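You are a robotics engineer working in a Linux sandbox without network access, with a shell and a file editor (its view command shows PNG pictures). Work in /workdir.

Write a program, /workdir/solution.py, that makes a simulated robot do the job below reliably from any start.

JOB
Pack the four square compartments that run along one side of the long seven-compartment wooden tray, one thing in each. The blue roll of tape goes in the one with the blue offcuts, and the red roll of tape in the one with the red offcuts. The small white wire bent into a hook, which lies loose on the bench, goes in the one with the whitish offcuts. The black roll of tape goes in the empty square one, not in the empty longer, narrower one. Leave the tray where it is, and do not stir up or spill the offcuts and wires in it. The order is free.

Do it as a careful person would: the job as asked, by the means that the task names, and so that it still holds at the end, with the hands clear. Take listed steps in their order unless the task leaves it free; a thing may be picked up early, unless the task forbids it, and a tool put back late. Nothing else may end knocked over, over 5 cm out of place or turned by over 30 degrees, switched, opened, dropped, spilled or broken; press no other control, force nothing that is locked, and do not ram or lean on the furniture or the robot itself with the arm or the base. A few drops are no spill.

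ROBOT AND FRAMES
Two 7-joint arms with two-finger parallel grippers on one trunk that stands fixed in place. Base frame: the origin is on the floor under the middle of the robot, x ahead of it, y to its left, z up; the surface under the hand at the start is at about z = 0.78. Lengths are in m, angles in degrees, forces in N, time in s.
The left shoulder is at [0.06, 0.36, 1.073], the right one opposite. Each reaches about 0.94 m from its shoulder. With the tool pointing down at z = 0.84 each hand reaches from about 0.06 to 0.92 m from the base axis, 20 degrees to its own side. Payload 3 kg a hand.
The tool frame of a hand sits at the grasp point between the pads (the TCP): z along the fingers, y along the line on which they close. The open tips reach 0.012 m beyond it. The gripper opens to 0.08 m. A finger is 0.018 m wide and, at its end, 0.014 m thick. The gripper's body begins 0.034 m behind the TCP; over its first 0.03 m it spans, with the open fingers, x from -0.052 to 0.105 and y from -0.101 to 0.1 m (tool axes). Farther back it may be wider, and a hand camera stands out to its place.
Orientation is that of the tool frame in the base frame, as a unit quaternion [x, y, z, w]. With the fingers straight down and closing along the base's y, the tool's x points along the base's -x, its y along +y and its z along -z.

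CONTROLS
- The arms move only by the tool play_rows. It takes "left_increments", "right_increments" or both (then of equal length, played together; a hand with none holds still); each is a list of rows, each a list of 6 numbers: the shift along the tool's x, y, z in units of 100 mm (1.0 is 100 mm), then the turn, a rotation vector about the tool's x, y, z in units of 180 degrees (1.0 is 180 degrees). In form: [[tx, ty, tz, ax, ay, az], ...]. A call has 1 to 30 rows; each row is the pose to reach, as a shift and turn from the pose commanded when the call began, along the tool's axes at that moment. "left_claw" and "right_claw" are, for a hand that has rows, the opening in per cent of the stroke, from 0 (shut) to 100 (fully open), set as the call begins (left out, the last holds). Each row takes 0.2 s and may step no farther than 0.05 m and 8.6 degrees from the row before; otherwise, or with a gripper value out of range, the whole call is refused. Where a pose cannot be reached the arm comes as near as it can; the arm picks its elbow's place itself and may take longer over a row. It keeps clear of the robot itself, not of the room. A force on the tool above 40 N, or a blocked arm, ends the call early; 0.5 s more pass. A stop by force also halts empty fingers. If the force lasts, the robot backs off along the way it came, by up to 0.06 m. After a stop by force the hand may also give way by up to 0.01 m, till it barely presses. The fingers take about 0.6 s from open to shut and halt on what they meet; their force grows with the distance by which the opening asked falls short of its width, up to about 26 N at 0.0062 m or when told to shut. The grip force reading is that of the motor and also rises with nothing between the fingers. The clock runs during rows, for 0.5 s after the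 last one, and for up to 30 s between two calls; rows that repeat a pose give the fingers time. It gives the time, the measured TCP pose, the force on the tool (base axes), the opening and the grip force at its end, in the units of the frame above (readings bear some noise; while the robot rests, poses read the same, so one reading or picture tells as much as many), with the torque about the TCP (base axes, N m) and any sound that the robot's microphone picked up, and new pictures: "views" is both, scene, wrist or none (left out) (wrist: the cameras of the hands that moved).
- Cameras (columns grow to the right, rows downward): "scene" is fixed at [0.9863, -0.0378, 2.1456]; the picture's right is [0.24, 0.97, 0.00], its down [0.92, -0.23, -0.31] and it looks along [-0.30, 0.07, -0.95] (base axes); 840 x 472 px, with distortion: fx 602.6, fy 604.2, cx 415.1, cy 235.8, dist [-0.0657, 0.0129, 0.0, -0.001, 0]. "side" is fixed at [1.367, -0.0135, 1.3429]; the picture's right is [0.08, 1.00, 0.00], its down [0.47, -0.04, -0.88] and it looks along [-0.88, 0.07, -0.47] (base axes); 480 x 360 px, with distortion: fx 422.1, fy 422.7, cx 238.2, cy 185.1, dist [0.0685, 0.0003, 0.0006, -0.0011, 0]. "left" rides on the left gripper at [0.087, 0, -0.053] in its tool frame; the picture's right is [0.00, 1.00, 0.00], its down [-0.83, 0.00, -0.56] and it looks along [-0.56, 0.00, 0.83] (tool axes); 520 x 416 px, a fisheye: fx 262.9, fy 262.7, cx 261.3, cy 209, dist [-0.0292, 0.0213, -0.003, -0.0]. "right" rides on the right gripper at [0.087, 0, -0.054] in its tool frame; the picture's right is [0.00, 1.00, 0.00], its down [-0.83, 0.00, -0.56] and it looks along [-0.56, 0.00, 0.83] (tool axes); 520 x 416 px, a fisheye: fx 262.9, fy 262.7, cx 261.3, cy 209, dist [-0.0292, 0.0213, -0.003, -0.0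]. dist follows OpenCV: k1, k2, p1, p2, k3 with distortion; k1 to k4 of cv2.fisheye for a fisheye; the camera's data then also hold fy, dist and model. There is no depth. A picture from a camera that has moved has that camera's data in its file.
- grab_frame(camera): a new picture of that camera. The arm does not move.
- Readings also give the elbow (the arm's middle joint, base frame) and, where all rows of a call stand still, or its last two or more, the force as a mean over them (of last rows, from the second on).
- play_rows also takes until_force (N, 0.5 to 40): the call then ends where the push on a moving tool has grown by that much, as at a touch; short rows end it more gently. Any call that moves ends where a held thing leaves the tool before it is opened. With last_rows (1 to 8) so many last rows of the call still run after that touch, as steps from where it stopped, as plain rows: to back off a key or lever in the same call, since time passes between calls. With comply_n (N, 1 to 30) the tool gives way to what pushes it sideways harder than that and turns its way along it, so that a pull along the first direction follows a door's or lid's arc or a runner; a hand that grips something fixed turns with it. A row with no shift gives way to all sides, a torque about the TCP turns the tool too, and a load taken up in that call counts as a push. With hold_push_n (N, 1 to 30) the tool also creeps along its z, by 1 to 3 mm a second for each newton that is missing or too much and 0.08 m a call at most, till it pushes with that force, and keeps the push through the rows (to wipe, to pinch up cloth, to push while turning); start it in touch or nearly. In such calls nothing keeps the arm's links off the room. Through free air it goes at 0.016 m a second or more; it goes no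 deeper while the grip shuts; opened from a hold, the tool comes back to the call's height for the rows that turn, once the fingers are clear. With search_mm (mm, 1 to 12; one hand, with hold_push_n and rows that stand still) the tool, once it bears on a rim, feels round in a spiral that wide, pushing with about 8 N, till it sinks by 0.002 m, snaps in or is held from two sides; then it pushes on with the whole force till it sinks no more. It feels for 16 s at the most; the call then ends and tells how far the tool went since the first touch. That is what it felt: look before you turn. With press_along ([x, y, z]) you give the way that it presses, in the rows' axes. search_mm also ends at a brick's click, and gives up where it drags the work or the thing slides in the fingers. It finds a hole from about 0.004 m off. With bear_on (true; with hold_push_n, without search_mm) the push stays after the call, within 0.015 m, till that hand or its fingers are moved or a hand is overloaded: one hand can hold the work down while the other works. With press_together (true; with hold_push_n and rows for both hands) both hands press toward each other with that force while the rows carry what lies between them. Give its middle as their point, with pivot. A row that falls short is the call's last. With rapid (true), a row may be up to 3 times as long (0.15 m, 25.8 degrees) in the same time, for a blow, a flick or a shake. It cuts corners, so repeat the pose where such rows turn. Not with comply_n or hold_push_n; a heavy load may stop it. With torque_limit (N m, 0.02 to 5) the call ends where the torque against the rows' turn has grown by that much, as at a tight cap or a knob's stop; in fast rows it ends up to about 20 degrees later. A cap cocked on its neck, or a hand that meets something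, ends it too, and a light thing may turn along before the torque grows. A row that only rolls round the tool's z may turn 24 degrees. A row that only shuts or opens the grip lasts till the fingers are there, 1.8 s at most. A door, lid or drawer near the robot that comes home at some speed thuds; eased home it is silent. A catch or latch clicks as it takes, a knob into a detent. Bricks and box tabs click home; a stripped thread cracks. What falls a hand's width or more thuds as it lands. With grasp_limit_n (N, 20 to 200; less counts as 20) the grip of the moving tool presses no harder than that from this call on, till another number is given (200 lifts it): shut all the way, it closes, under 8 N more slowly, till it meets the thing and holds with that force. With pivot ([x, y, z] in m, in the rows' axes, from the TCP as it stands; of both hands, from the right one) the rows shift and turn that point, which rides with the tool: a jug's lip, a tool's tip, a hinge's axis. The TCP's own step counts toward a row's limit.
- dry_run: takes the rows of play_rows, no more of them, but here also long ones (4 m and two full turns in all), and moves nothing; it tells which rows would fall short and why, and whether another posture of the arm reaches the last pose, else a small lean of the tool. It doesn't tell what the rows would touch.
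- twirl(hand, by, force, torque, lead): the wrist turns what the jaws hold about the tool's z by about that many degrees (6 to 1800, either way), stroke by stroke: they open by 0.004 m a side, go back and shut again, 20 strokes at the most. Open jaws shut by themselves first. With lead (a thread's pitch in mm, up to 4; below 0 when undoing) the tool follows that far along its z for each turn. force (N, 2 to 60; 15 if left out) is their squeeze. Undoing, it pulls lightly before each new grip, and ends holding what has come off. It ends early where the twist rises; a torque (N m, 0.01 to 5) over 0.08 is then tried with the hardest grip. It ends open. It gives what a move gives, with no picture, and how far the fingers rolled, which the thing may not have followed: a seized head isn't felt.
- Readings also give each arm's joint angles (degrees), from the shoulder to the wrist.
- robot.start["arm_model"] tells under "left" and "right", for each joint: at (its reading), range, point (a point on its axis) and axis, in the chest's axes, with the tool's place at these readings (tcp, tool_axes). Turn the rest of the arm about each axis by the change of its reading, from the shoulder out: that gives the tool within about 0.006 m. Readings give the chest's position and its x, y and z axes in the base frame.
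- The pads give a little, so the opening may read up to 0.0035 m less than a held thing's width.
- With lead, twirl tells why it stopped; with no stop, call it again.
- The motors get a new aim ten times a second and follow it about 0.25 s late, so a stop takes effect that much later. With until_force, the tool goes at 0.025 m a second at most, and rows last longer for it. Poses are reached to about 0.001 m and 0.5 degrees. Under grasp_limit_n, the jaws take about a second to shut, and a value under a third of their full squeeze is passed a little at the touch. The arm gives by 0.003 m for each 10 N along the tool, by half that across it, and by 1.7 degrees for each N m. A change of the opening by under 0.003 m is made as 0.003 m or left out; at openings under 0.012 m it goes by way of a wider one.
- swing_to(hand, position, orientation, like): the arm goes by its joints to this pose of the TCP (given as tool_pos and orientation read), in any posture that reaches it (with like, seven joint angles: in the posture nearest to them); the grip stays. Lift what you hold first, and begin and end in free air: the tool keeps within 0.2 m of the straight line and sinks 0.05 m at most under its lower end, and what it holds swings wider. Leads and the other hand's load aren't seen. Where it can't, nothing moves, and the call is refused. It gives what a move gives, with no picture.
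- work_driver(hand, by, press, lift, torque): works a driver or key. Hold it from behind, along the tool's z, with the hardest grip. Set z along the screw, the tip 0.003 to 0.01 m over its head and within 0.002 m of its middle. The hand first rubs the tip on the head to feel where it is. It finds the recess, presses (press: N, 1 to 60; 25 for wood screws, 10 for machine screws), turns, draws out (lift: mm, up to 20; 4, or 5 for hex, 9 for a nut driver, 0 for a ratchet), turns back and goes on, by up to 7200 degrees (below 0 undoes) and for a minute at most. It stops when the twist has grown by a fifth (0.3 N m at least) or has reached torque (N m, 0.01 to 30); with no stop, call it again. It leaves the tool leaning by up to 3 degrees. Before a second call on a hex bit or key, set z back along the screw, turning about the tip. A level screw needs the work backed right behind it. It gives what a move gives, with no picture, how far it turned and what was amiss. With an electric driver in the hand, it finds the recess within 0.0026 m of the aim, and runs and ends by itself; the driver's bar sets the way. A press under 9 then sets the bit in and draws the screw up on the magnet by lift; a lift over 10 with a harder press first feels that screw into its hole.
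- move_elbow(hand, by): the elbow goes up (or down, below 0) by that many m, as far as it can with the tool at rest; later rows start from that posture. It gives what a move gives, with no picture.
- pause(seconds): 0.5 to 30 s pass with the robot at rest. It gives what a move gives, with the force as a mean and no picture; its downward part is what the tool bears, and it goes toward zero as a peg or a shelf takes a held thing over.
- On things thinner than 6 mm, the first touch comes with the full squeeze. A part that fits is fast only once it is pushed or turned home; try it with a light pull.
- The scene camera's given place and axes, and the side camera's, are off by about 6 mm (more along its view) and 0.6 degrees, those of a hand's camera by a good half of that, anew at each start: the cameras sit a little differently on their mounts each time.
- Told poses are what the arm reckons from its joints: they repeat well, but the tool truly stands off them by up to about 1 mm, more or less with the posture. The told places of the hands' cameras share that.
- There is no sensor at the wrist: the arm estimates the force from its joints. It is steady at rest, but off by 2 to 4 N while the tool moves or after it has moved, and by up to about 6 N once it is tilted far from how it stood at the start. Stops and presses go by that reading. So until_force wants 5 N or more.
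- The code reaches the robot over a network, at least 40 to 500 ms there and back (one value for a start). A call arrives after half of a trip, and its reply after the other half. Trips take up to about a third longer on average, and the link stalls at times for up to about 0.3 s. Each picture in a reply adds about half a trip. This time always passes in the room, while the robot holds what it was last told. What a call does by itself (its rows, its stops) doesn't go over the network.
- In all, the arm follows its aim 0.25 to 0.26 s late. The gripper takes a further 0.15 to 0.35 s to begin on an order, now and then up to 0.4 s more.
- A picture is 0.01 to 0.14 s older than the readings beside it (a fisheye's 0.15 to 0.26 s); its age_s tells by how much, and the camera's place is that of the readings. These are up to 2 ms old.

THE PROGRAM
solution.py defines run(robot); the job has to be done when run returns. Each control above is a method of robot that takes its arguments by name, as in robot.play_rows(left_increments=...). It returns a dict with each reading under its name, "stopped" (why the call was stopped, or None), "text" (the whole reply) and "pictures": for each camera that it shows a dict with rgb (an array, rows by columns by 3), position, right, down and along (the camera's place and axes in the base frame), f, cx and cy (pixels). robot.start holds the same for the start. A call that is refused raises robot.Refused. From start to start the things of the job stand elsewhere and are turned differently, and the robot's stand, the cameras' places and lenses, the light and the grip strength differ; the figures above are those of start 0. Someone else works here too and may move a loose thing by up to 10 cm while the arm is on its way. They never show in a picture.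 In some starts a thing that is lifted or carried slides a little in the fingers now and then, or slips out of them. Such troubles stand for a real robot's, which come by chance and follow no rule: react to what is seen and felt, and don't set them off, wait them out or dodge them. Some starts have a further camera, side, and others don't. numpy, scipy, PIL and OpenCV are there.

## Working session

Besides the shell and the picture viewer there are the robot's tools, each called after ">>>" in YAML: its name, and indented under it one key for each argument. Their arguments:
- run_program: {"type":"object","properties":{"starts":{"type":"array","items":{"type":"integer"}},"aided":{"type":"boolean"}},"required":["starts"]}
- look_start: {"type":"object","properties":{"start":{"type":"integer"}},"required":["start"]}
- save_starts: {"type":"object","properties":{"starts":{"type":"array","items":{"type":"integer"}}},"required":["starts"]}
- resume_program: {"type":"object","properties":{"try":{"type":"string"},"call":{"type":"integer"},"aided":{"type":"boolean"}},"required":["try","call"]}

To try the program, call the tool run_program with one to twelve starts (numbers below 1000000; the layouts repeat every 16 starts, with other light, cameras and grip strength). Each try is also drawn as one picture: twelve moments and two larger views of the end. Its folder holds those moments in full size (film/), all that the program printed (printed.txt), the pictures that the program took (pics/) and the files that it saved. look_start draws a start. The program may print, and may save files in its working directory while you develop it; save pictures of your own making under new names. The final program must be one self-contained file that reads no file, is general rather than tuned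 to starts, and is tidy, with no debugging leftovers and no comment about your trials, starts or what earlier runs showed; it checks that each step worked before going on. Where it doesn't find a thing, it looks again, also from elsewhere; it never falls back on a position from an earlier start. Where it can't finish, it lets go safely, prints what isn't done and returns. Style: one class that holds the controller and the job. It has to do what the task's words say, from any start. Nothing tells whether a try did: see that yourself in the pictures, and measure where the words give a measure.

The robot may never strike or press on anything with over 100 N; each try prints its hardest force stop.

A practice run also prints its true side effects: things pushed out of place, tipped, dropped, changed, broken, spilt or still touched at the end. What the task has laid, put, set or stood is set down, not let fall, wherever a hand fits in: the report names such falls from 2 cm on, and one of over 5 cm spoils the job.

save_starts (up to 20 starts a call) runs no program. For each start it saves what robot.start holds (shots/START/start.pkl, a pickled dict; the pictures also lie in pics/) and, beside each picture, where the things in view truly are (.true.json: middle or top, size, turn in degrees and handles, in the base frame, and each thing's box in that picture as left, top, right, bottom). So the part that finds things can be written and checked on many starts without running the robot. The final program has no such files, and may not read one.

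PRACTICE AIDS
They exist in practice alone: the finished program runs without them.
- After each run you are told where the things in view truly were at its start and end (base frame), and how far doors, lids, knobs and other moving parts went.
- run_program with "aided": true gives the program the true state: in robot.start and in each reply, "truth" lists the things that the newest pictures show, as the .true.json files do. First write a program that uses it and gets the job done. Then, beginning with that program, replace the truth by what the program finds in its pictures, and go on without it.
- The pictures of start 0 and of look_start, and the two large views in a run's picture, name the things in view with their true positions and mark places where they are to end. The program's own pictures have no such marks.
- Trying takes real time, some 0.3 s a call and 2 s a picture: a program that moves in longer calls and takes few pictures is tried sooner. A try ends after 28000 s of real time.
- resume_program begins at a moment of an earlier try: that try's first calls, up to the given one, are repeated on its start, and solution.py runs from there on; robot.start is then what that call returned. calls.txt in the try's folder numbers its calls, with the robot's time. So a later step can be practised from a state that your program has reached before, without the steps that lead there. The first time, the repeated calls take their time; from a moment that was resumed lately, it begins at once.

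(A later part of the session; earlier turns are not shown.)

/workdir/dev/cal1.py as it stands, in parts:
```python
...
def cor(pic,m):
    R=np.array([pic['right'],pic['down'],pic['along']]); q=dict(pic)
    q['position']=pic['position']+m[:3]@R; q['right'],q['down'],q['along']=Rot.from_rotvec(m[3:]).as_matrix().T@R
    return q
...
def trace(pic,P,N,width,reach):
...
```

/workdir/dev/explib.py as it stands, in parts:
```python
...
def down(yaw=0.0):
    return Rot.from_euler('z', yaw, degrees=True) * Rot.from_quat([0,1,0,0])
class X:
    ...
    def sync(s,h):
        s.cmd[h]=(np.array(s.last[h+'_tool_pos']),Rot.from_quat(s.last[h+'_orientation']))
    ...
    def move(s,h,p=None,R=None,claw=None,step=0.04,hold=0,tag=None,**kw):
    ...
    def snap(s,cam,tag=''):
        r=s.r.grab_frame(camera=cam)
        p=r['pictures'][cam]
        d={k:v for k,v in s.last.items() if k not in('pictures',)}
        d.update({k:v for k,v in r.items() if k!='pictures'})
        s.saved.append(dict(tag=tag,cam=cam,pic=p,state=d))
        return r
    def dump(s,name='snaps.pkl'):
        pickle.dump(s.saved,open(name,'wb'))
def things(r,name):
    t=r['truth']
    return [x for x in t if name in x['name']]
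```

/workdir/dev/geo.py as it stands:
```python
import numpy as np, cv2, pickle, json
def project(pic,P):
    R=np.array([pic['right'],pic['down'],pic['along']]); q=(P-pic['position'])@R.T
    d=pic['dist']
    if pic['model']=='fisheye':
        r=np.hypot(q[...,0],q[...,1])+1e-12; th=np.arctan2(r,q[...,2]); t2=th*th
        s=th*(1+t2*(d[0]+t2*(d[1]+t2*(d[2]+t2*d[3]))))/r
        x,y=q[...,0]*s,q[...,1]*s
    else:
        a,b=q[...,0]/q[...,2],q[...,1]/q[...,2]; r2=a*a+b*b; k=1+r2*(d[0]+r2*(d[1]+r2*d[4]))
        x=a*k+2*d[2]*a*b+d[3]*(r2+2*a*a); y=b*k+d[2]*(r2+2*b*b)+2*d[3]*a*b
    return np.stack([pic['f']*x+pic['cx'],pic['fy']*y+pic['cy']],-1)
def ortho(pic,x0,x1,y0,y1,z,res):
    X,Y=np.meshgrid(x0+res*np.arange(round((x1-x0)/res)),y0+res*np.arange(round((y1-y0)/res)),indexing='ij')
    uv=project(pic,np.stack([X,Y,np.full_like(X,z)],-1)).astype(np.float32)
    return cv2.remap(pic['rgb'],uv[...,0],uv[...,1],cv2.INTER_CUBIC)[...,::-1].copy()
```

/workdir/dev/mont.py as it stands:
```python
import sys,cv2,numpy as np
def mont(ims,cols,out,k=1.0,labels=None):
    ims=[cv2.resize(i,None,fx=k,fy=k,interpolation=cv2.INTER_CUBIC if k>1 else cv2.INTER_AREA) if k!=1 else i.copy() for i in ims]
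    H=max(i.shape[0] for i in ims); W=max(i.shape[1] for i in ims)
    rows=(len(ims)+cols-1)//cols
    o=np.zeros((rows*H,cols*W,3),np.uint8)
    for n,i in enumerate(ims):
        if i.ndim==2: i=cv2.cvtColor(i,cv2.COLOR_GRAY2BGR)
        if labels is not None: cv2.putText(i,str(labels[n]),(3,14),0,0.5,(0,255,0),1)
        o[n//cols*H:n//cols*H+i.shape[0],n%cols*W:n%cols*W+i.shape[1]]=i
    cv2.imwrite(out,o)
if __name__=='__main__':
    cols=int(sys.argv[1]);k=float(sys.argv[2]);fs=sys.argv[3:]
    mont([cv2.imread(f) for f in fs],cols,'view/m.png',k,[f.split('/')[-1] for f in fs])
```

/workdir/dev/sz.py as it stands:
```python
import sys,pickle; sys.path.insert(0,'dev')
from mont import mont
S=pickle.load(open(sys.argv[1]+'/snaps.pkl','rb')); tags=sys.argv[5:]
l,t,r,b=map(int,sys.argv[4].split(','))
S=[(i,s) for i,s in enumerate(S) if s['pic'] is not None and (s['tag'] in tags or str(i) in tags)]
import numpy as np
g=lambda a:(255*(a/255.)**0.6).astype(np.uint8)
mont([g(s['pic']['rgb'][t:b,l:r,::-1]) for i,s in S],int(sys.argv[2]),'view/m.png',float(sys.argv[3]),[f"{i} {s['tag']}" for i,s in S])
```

```bash
cd /workdir; cat > dev/cal2.py <<'E'
exec(open('dev/cal1.py').read().split("def solve")[0])
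X=np.load('dev/cal004.npy'); M={'right':X[4:10],'left':X[14:20]}
a=np.linspace(0,2*np.pi,48,endpoint=False); U=np.c_[np.cos(a),np.sin(a),0*a]
for s in S:
    if s['tag'] not in('roll_far','roll_near'): continue
    pic=cor(s['pic'],M[s['cam']]); tp=np.array(s['state'][s['cam']+'_tool_pos'])
    t=min([t for t in s['state']['truth'] if 'tape' in t['name']],key=lambda t:np.linalg.norm(np.array(t['centre'][:2])-tp[:2]))
    for mode in('z','r'):
        c=np.r_[t['centre'][:2],0.799,0.0187]
        for reach in(0.003,0.0015):
            uv,ok,b=trace(pic,c[:3]+c[3]*U,U,0.0032,reach)
            P=c[:3]+c[3]*U; d=project(pic,P+np.cross(U,[0,0,1])*1e-4)-project(pic,P); n=np.c_[-d[:,1],d[:,0]]; n/=np.linalg.norm(n,axis=1)[:,None]
            f=lambda c:np.r_[((project(pic,c[:3]+c[3]*U)-uv)*n).sum(1)[ok],(c[3]-0.0187)*1e6 if mode=='z' else (c[2]-0.799)*1e6]
            r=least_squares(f,c,x_scale=1e-3,loss='soft_l1'); c=r.x
        print(s['tag'],s['cam'],mode,t['centre'],c*1000,ok.sum(),np.median(np.abs(r.fun)).round(2))
ims=[]
for s in S:
    if s['tag'] in('hook_near','hook_aim'):
        pic=cor(s['pic'],M[s['cam']]); ims.append(ortho(pic,0.487,0.547,0.092,0.152,0.7818,0.0001))
        im=ims[-1].astype(float); m=im[...,0]>0.6*im[...,2]
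for h,tag in(('right','placed'),('left','placed')):
    s=[s for s in S if s['tag']==tag and s['cam']==h][0]; pic=cor(s['pic'],M[h]); st=s['state']
    R=Rot.from_quat(st[h+'_orientation']); P=np.array([(0.009,y,z) for y in(-0.014,0,0.014) for z in(0.012,-0.006)])
    uv=project(pic,R.apply(P)+st[h+'_tool_pos']); im=cv2.resize(s['pic']['rgb'][260:360,210:310,::-1],None,fx=6,fy=6,interpolation=cv2.INTER_CUBIC)
    for p in uv: cv2.circle(im,(int((p[0]-210+.5)*6),int((p[1]-260+.5)*6)),3,(0,255,0),-1)
    ims.append(im)
mont(ims,4,'view/m.png',0.75)
E
python3 dev/cal2.py
```

```text
roll_far right z [0.539, -0.334, 0.789] [ 538.37 -334.18  799.08   18.7 ] 48 0.04
roll_far right r [0.539, -0.334, 0.789] [ 538.41 -334.18  799.     18.71] 48 0.04
roll_near right z [0.539, -0.334, 0.789] [ 538.66 -333.95  799.23   18.7 ] 48 0.03
roll_near right r [0.539, -0.334, 0.789] [ 538.86 -333.95  799.     18.74] 48 0.03
roll_far right z [0.725, -0.242, 0.789] [ 724.78 -242.84  799.09   18.7 ] 48 0.04
roll_far right r [0.725, -0.242, 0.789] [ 724.77 -242.79  799.     18.71] 48 0.04
roll_near right z [0.725, -0.242, 0.789] [ 724.55 -242.56  799.45   18.7 ] 44 0.05
roll_near right r [0.725, -0.242, 0.789] [ 724.54 -242.16  799.     18.78] 44 0.05
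roll_far left z [0.583, 0.424, 0.789] [582.46 422.89 799.02  18.7 ] 48 0.03
roll_far left r [0.583, 0.424, 0.789] [582.47 422.89 799.    18.7 ] 48 0.03
roll_near left z [0.583, 0.424, 0.789] [582.46 423.18 798.98  18.7 ] 48 0.04
roll_near left r [0.583, 0.424, 0.789] [582.44 423.18 799.    18.7 ] 48 0.04
```

View /workdir/view/m.png

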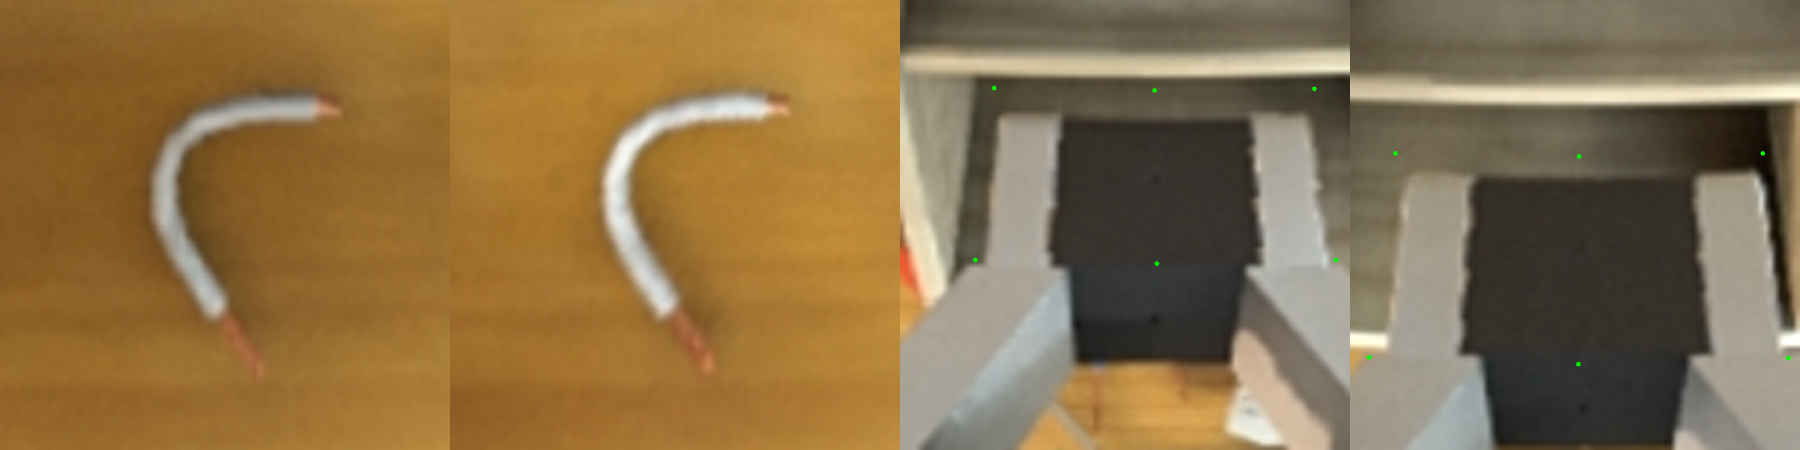

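```bash
cd /workdir; cat > dev/exp6.py <<'E'
def rot2(a): a=np.radians(a); return np.array([[np.cos(a),-np.sin(a)],[np.sin(a),np.cos(a)]])
H=np.array([(340,108),(316,106),(270,108),(225,114),(195,128),(175,152),(165,190),(168,225),(185,262),(203,290),(220,315),(263,372)])[:,::-1]/7500+[0.487,0.092]
H=(H-[0.5165,0.1212])@rot2(17).T
def tr(x):
    t=things(x.last,'hooked')[0]; return t['centre'],t['yaw'],t['tilt'],t['foot_top_z']
def run(robot):
    x=X(robot); h='left'
    x.move(h,[0.517,0.122,0.86],down(0),claw=20,hold=10)
    for leg,push,claw in (('B',5,0),('A',5,0),('B',0,0),('A',8,0),('B',5,0),('M',5,0)):
        c,yaw,tilt,_=tr(x); print('---',leg,push,claw,tr(x))
        if tilt>90: break
        P=H@rot2(yaw).T+c[:2]
        e,o={'A':(P[1],P[3]),'B':(P[10],P[8]),'M':(P[4],P[6])}[leg]; d=(o-e)/np.linalg.norm(o-e); g=e+d*0.005
        a=np.degrees(np.arctan2(d[1],d[0])); a=(a+90)%180-90
        x.move(h,[g[0],g[1],0.81],down(a),claw=18)
        x.move(h,[g[0],g[1],0.797]); x.move(h,[g[0],g[1],0.788],step=0.001,until_force=6,tag='touch')
        kw=dict(hold_push_n=push) if push else {}
        if push: x.move(h,hold=4,tag='push',**kw)
        x.move(h,claw=claw,hold=5,tag='pinch',**kw); print(tr(x)); x.sync(h)
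        x.move(h,[g[0],g[1],0.80],step=0.004,tag='lift1'); print(tr(x))
        x.move(h,[g[0],g[1],0.83],step=0.02,tag='lift2'); print(tr(x)); x.snap(h,'held')
        x.move(h,[g[0]+0.05,g[1],0.83],down(a-40),step=0.03,hold=10); x.move(h,[0.52,0.12,0.81],down(a),step=0.03,tag='back'); print(tr(x))
        x.move(h,[0.52,0.12,0.795],step=0.005); x.move(h,claw=18,hold=1,tag='open'); x.move(h,[0.52,0.12,0.82])
    x.dump()
E
cat dev/explib.py dev/exp6.py > solution.py
```

```text
(no output)
```

>>> run_program:
  starts: [0]
  aided: true

```text
start 0: the program ran to its end; ended at 141 s after 78 calls; force stops 2, the hardest at 40 N; side effects: none; picture: runs/008_start0/film.png
truly, at the start (base frame, m): insulating tape middle [0.583, 0.424, 0.789], turned 52.0 degrees; empty square compartment top [0.695, 0.115, 0.784], turned 0.0 degrees; hooked white wire middle [0.517, 0.122, 0.782], turned -17.0 degrees; white offcut compartment top [0.695, 0.036, 0.784], turned 0.0 degrees; insulating tape middle [0.725, -0.242, 0.789], turned -175.0 degrees; red offcut compartment top [0.695, -0.041, 0.784], turned 0.0 degrees; insulating tape middle [0.539, -0.334, 0.789], turned -169.0 degrees; blue offcut compartment top [0.695, -0.117, 0.784], turned 0.0 degrees; short blue wire middle [0.706, -0.112, 0.793], turned 74.0 degrees; red insulation offcut middle [0.681, -0.059, 0.788], turned 122.0 degrees; red insulation offcut middle [0.704, -0.056, 0.791], turned 96.0 degrees; red insulation offcut middle [0.708, -0.054, 0.793], turned 96.0 degrees; short white wire middle [0.697, -0.024, 0.795], turned 34.0 degrees; red insulation offcut middle [0.697, -0.016, 0.794], turned 21.0 degrees; short blue wire middle [0.74, -0.013, 0.818], turned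 90.0 degrees; red insulation offcut middle [0.69, -0.008, 0.788], turned 4.0 degrees
truly, at the end (base frame, m): insulating tape middle [0.583, 0.424, 0.789], turned 52.0 degrees; empty square compartment top [0.695, 0.115, 0.784], turned 0.0 degrees; hooked white wire middle [0.521, 0.108, 0.782], turned -27.0 degrees; white offcut compartment top [0.695, 0.036, 0.784], turned 0.0 degrees; insulating tape middle [0.725, -0.242, 0.789], turned -175.0 degrees; red offcut compartment top [0.695, -0.041, 0.784], turned 0.0 degrees; insulating tape middle [0.539, -0.334, 0.789], turned -169.0 degrees; blue offcut compartment top [0.695, -0.117, 0.784], turned 0.0 degrees; red insulation offcut middle [0.69, -0.008, 0.788], turned 4.0 degrees; red insulation offcut middle [0.697, -0.016, 0.794], turned 21.0 degrees; short white wire middle [0.697, -0.024, 0.795], turned 34.0 degrees; long offcut tray middle [0.73, 0.0, 0.812], turned 0.0 degrees; red insulation offcut middle [0.681, -0.059, 0.788], turned 122.0 degrees; short blue wire middle [0.753, 0.03, 0.823], turned 69.0 degrees; short blue wire middle [0.758, 0.024, 0.829], turned 142.0 degrees; taped red wire bundle middle [0.748, 0.005, 0.809], turned 90.0 degrees
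1, -1.1] gap 0.0143 gf 0.1 stop None
--- B 5 0 ([0.535, 0.113, 0.782], -11.0, 0, [0.779, 0.784])
touch t 101.0 p [0.5435, 0.1109, 0.7917] q [-0.339, 0.941, 0.0, 0.0] F [0.3, -0.5, -1.1] gap 0.0143 gf 0.1 stop stopped in row 7 (left hand): the force on the tool changed by as much as was asked; the commanded pose now lies on the row's line, as far along as the tool got
push t 102.8 p [0.5438, 0.1106, 0.7916] q [-0.339, 0.941, 0.001, 0.0] F [-1.1, 0.6, 4.9] gap 0.0145 gf 0.3 stop None
pinch t 105.1 p [0.5436, 0.1113, 0.7916] q [-0.339, 0.941, 0.0, 0.0] F [-1.4, 0.6, 4.9] gap 0.0022 gf 26.2 stop None
([0.535, 0.112, 0.782], -7.0, 0, [0.779, 0.784])
lift1 t 106.5 p [0.5433, 0.1115, 0.7964] q [-0.339, 0.941, 0.001, 0.0] F [0.3, -1.3, -3.7] gap 0.0022 gf 26.5 stop None
([0.534, 0.113, 0.786], -7.0, 0, [0.784, 0.789])
lift2 t 107.6 p [0.5427, 0.1117, 0.8263] q [-0.339, 0.941, 0.001, 0.0] F [2.1, -1.2, -4.4] gap 0.0022 gf 26.4 stop None
([0.534, 0.113, 0.816], -7.0, 0, [0.814, 0.819])
back t 113.8 p [0.5199, 0.1203, 0.8063] q [-0.335, 0.942, 0.0, 0.002] F [0.9, 0.1, -0.2] gap 0.0022 gf 26.3 stop None
([0.511, 0.121, 0.796], -7.0, 0, [0.794, 0.799])
open t 117.0 p [0.5198, 0.1206, 0.7917] q [-0.337, 0.941, 0.0, 0.001] F [1.6, -1.0, -2.1] gap 0.0143 gf 0.1 stop None
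--- M 5 0 ([0.511, 0.121, 0.782], -7.0, 0, [0.779, 0.784])
touch t 123.0 p [0.5038, 0.1144, 0.7917] q [0.139, 0.99, 0.001, 0.002] F [0.1, -1.0, -1.7] gap 0.0143 gf 0.1 stop stopped in row 6 (left hand): the force on the tool changed by as much as was asked; the commanded pose now lies on the row's line, as far along as the tool got
push t 124.8 p [0.5038, 0.1144, 0.7917] q [0.14, 0.99, 0.0, 0.002] F [-1.2, -0.2, 3.2] gap 0.0143 gf 0.0 stop None
pinch t 127.8 p [0.5039, 0.1139, 0.7917] q [0.14, 0.99, 0.0, 0.002] F [0.0, -2.9, 4.6] gap 0.0073 gf 26.2 stop None
([0.51, 0.12, 0.782], -6.0, 0, [0.779, 0.784])
lift1 t 129.1 p [0.504, 0.1147, 0.7966] q [0.14, 0.99, 0.0, 0.002] F [0.5, -2.3, -2.7] gap 0.0073 gf 25.8 stop None
([0.51, 0.121, 0.786], -6.0, 0, [0.784, 0.789])
lift2 t 130.3 p [0.5042, 0.1154, 0.8269] q [0.14, 0.99, 0.0, 0.002] F [0.2, 0.5, -2.5] gap 0.0022 gf 26.3 stop None
([0.508, 0.113, 0.82], -18.0, 104, [0.805, 0.836])
back t 136.2 p [0.52, 0.1208, 0.8068] q [0.137, 0.991, 0.004, 0.0] F [0.4, 0.0, -1.8] gap 0.0024 gf 26.1 stop None
([0.524, 0.119, 0.8], -18.0, 104, [0.785, 0.816])
open t 139.9 p [0.5203, 0.12, 0.7975] q [0.138, 0.99, 0.003, 0.001] F [0.5, -0.9, -2.5] gap 0.0145 gf 0.1 stop None
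```

```bash
cd /workdir; R=$(ls -d runs/* | tail -1); cat $R/printed.txt | sed 's/q \[[^]]*\]//; s/stop None//; s/stopped in row//' | cut -c1-130; python3 dev/sz.py $R 6 1.6 175,220,355,390 held
```

```text
--- B 5 0 ([0.517, 0.122, 0.782], -17.0, 0, [0.779, 0.784])
touch t 9.9 p [0.5257, 0.1189, 0.7922]  F [1.2, 1.0, -2.0] gap 0.0132 gf 0.0 stop  10 (left hand): the force on the tool changed b
push t 11.6 p [0.5258, 0.1189, 0.7922]  F [1.0, 1.8, 4.3] gap 0.0132 gf 0.9 
pinch t 12.8 p [0.5259, 0.1188, 0.7922]  F [-0.1, 0.1, -1.2] gap 0.0022 gf 26.3 stop  1 (left hand): the force on the tool passed 
([0.517, 0.121, 0.782], -14.0, 0, [0.779, 0.784])
lift1 t 13.9 p [0.5254, 0.119, 0.7997]  F [1.5, -0.2, -2.9] gap 0.0046 gf 0.1 
([0.517, 0.121, 0.782], -14.0, 0, [0.779, 0.784])
lift2 t 15.1 p [0.5249, 0.1195, 0.8295]  F [-0.5, 1.1, -3.3] gap 0.0046 gf 0.1 
([0.517, 0.121, 0.782], -14.0, 0, [0.779, 0.784])
back t 21.2 p [0.5196, 0.1199, 0.8097]  F [0.8, -1.0, -1.6] gap 0.0046 gf 0.0 
([0.517, 0.121, 0.782], -14.0, 0, [0.779, 0.784])
open t 24.2 p [0.5197, 0.12, 0.795]  F [0.5, -0.1, -3.2] gap 0.0147 gf 0.0 
--- A 5 0 ([0.518, 0.12, 0.782], -14.0, 0, [0.779, 0.784])
touch t 32.5 p [0.5027, 0.1276, 0.7921]  F [0.2, 0.4, -1.1] gap 0.0147 gf 0.3 stop  9 (left hand): the force on the tool changed b
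push t 34.3 p [0.5033, 0.1277, 0.7921]  F [0.5, 1.3, 3.1] gap 0.0147 gf 0.2 
pinch t 35.4 p [0.5032, 0.1273, 0.7922]  F [0.4, 0.2, -2.0] gap 0.0055 gf 0.3 stop  1 (left hand): the force on the tool passed it
([0.518, 0.12, 0.782], -15.0, 0, [0.779, 0.784])
lift1 t 36.6 p [0.5035, 0.1276, 0.7997]  F [0.4, -0.4, -2.2] gap 0.0055 gf 0.0 
([0.518, 0.12, 0.782], -15.0, 0, [0.779, 0.784])
lift2 t 37.8 p [0.5026, 0.1274, 0.8297]  F [0.7, 0.2, -3.3] gap 0.0055 gf 0.0 
([0.518, 0.12, 0.782], -15.0, 0, [0.779, 0.784])
back t 44.0 p [0.5206, 0.1204, 0.8101]  F [0.2, 0.3, -2.6] gap 0.0055 gf 0.1 
([0.518, 0.12, 0.782], -15.0, 0, [0.779, 0.784])
open t 47.1 p [0.5202, 0.12, 0.7954]  F [0.8, -0.7, -1.4] gap 0.0145 gf 0.0 
--- B 0 0 ([0.518, 0.119, 0.782], -14.0, 0, [0.779, 0.784])
touch t 55.5 p [0.5268, 0.1166, 0.7919]  F [0.5, 0.4, -1.3] gap 0.0145 gf 0.0 stop  9 (left hand): the force on the tool changed b
pinch t 57.6 p [0.5268, 0.1167, 0.7919]  F [0.6, 0.6, -1.2] gap 0.0022 gf 26.3 
([0.518, 0.118, 0.782], -10.0, 0, [0.779, 0.784])
lift1 t 59.0 p [0.5266, 0.1171, 0.7999]  F [1.1, -0.1, -2.5] gap 0.0022 gf 26.3 
([0.518, 0.118, 0.79], -10.0, 0, [0.788, 0.792])
lift2 t 60.2 p [0.5259, 0.1172, 0.8302]  F [0.5, 0.2, -3.0] gap 0.0022 gf 25.9 
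([0.517, 0.119, 0.82], -10.0, 0, [0.818, 0.822])
back t 66.0 p [0.5198, 0.1203, 0.8097]  F [0.6, -1.3, -2.8] gap 0.002 gf 26.0 
([0.51, 0.121, 0.799], -11.0, 4, [0.795, 0.803])
open t 69.0 p [0.5194, 0.1201, 0.7945]  F [-0.3, -1.2, -2.8] gap 0.0141 gf 0.1 
--- A 8 0 ([0.51, 0.122, 0.782], -11.0, 0, [0.779, 0.784])
touch t 76.9 p [0.4942, 0.1288, 0.792]  F [-0.3, -0.5, -1.5] gap 0.0141 gf 0.1 stop  7 (left hand): the force on the tool changed 
push t 78.6 p [0.4944, 0.1289, 0.7919]  F [-2.5, 1.0, 6.3] gap 0.0143 gf 1.1 
pinch t 81.2 p [0.4945, 0.1283, 0.7919]  F [-3.1, 0.9, 8.4] gap 0.0022 gf 25.6 
([0.51, 0.121, 0.782], -11.0, 0, [0.779, 0.784])
lift1 t 82.6 p [0.4936, 0.1286, 0.7965]  F [0.4, -0.9, -2.8] gap 0.0022 gf 26.1 
([0.51, 0.121, 0.786], -11.0, 0, [0.784, 0.788])
lift2 t 83.7 p [0.4938, 0.1289, 0.8263]  F [0.3, 0.4, -2.8] gap 0.0022 gf 26.3 
([0.51, 0.121, 0.816], -11.0, 0, [0.814, 0.818])
back t 90.0 p [0.5193, 0.1205, 0.8068]  F [0.7, -0.3, -1.7] gap 0.0022 gf 26.1 
([0.535, 0.113, 0.796], -10.0, 0, [0.794, 0.799])
open t 93.1 p [0.5194, 0.1201, 0.7919]  F [0.1, -0.1, -1.1] gap 0.0143 gf 0.1 
--- B 5 0 ([0.535, 0.113, 0.782], -11.0, 0, [0.779, 0.784])
touch t 101.0 p [0.5435, 0.1109, 0.7917]  F [0.3, -0.5, -1.1] gap 0.0143 gf 0.1 stop  7 (left hand): the force on the tool changed
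push t 102.8 p [0.5438, 0.1106, 0.7916]  F [-1.1, 0.6, 4.9] gap 0.0145 gf 0.3 
pinch t 105.1 p [0.5436, 0.1113, 0.7916]  F [-1.4, 0.6, 4.9] gap 0.0022 gf 26.2 
([0.535, 0.112, 0.782], -7.0, 0, [0.779, 0.784])
lift1 t 106.5 p [0.5433, 0.1115, 0.7964]  F [0.3, -1.3, -3.7] gap 0.0022 gf 26.5 
([0.534, 0.113, 0.786], -7.0, 0, [0.784, 0.789])
lift2 t 107.6 p [0.5427, 0.1117, 0.8263]  F [2.1, -1.2, -4.4] gap 0.0022 gf 26.4 
([0.534, 0.113, 0.816], -7.0, 0, [0.814, 0.819])
back t 113.8 p [0.5199, 0.1203, 0.8063]  F [0.9, 0.1, -0.2] gap 0.0022 gf 26.3 
([0.511, 0.121, 0.796], -7.0, 0, [0.794, 0.799])
open t 117.0 p [0.5198, 0.1206, 0.7917]  F [1.6, -1.0, -2.1] gap 0.0143 gf 0.1 
--- M 5 0 ([0.511, 0.121, 0.782], -7.0, 0, [0.779, 0.784])
touch t 123.0 p [0.5038, 0.1144, 0.7917]  F [0.1, -1.0, -1.7] gap 0.0143 gf 0.1 stop  6 (left hand): the force on the tool changed
push t 124.8 p [0.5038, 0.1144, 0.7917]  F [-1.2, -0.2, 3.2] gap 0.0143 gf 0.0 
pinch t 127.8 p [0.5039, 0.1139, 0.7917]  F [0.0, -2.9, 4.6] gap 0.0073 gf 26.2 
([0.51, 0.12, 0.782], -6.0, 0, [0.779, 0.784])
lift1 t 129.1 p [0.504, 0.1147, 0.7966]  F [0.5, -2.3, -2.7] gap 0.0073 gf 25.8 
([0.51, 0.121, 0.786], -6.0, 0, [0.784, 0.789])
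lift2 t 130.3 p [0.5042, 0.1154, 0.8269]  F [0.2, 0.5, -2.5] gap 0.0022 gf 26.3 
([0.508, 0.113, 0.82], -18.0, 104, [0.805, 0.836])
back t 136.2 p [0.52, 0.1208, 0.8068]  F [0.4, 0.0, -1.8] gap 0.0024 gf 26.1 
([0.524, 0.119, 0.8], -18.0, 104, [0.785, 0.816])
open t 139.9 p [0.5203, 0.12, 0.7975]  F [0.5, -0.9, -2.5] gap 0.0145 gf 0.1 
```

View /workdir/view/m.png

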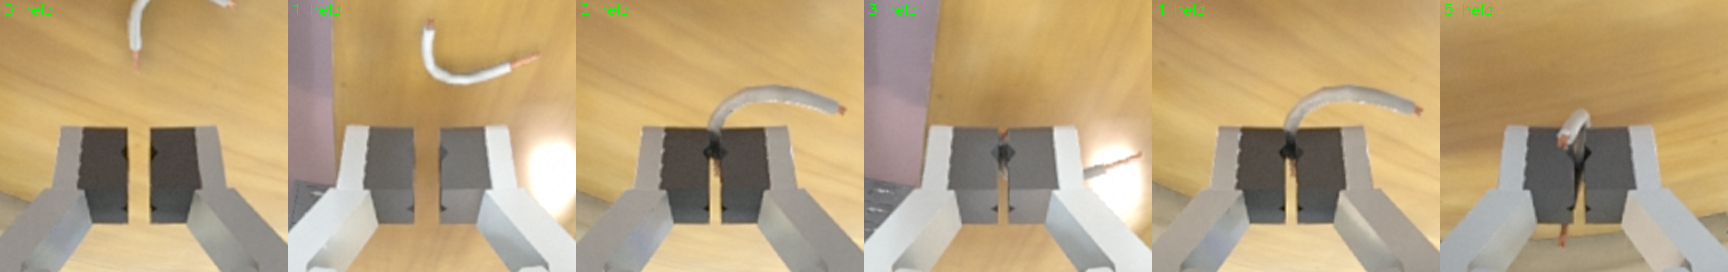

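```bash
cd /workdir; cat > dev/hookshape.py <<'E'
import numpy as np
from scipy.interpolate import splprep, splev
H=np.array([(316,106),(270,108),(225,114),(195,128),(175,152),(165,190),(168,225),(185,262),(203,290),(220,315)])[:,::-1]/7.5
tips=np.array([(340,108),(263,372)])[:,::-1]/7.5
tck,u=splprep(H.T,s=0.3); P=np.array(splev(np.linspace(0,1,400),tck)).T
s=np.r_[0,np.cumsum(np.linalg.norm(np.diff(P,axis=0),axis=1))]; print(s[-1])
Q=np.c_[np.interp(np.linspace(1,s[-1]-1,12),s,P[:,0]),np.interp(np.linspace(1,s[-1]-1,12),s,P[:,1])]
A=np.vstack([tips[0],Q,tips[1]])
d=tips[1]-tips[0]; a=np.arctan2(d[1],d[0]); R=np.array([[np.cos(a),np.sin(a)],[-np.sin(a),np.cos(a)]])
A=A@R.T; A-=(A.max(0)+A.min(0))/2
print([tuple(map(float,np.round(p,1))) for p in A])
E
python3 dev/hookshape.py
```

```text
44.578776230932924
[(-18.3, 9.8), (-17.4, 5.7), (-16.4, 2.0), (-15.0, -1.6), (-13.1, -5.0), (-10.4, -7.8), (-6.9, -9.4), (-3.1, -9.8), (0.7, -8.9), (4.0, -7.1), (7.0, -4.6), (9.6, -1.7), (12.0, 1.4), (18.3, 9.8)]
```

>>> save_starts:
  starts: [36,37,38,39,40,41,42,43,44,45,46,47,48,49,50,51,52,53,54,55]

```text
shots/36: start.pkl, pics/000_scene.true.json, pics/000_right.true.json, pics/000_left.true.json, pics/000_side.true.json
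shots/37: start.pkl, pics/000_scene.true.json, pics/000_right.true.json, pics/000_left.true.json, pics/000_side.true.json
shots/38: start.pkl, pics/000_scene.true.json, pics/000_right.true.json, pics/000_left.true.json, pics/000_side.true.json
shots/39: start.pkl, pics/000_scene.true.json, pics/000_right.true.json, pics/000_left.true.json, pics/000_side.true.json
shots/40: start.pkl, pics/000_scene.true.json, pics/000_right.true.json, pics/000_left.true.json, pics/000_side.true.json
shots/41: start.pkl, pics/000_scene.true.json, pics/000_right.true.json, pics/000_left.true.json, pics/000_side.true.json
shots/42: start.pkl, pics/000_scene.true.json, pics/000_right.true.json, pics/000_left.true.json, pics/000_side.true.json
shots/43: start.pkl, pics/000_scene.true.json, pics/000_right.true.json, pics/000_left.true.json, pics/000_side.true.json
shots/44: start.pkl, pics/000_scene.true.json, pics/000_right.true.json, pics/000_left.true.json, pics/000_side.true.json
shots/45: start.pkl, pics/000_scene.true.json, pics/000_right.true.json, pics/000_left.true.json, pics/000_side.true.json
shots/46: start.pkl, pics/000_scene.true.json, pics/000_right.true.json, pics/000_left.true.json, pics/000_side.true.json
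shots/47: start.pkl, pics/000_scene.true.json, pics/000_right.true.json, pics/000_left.true.json, pics/000_side.true.json
shots/48: start.pkl, pics/000_scene.true.json, pics/000_right.true.json, pics/000_left.true.json, pics/000_side.true.json
shots/49: start.pkl, pics/000_scene.true.json, pics/000_right.true.json, pics/000_left.true.json, pics/000_side.true.json
shots/50: start.pkl, pics/000_scene.true.json, pics/000_right.true.json, pics/000_left.true.json, pics/000_side.true.json
shots/51: start.pkl, pics/000_scene.true.json, pics/000_right.true.json, pics/000_left.true.json, pics/000_side.true.json
shots/52: start.pkl, pics/000_scene.true.json, pics/000_right.true.json, pics/000_left.true.json, pics/000_side.true.json
shots/53: start.pkl, pics/000_scene.true.json, pics/000_right.true.json, pics/000_left.true.json, pics/000_side.true.json
shots/54: start.pkl, pics/000_scene.true.json, pics/000_right.true.json, pics/000_left.true.json, pics/000_side.true.json
shots/55: start.pkl, pics/000_scene.true.json, pics/000_right.true.json, pics/000_left.true.json, pics/000_side.true.json
```

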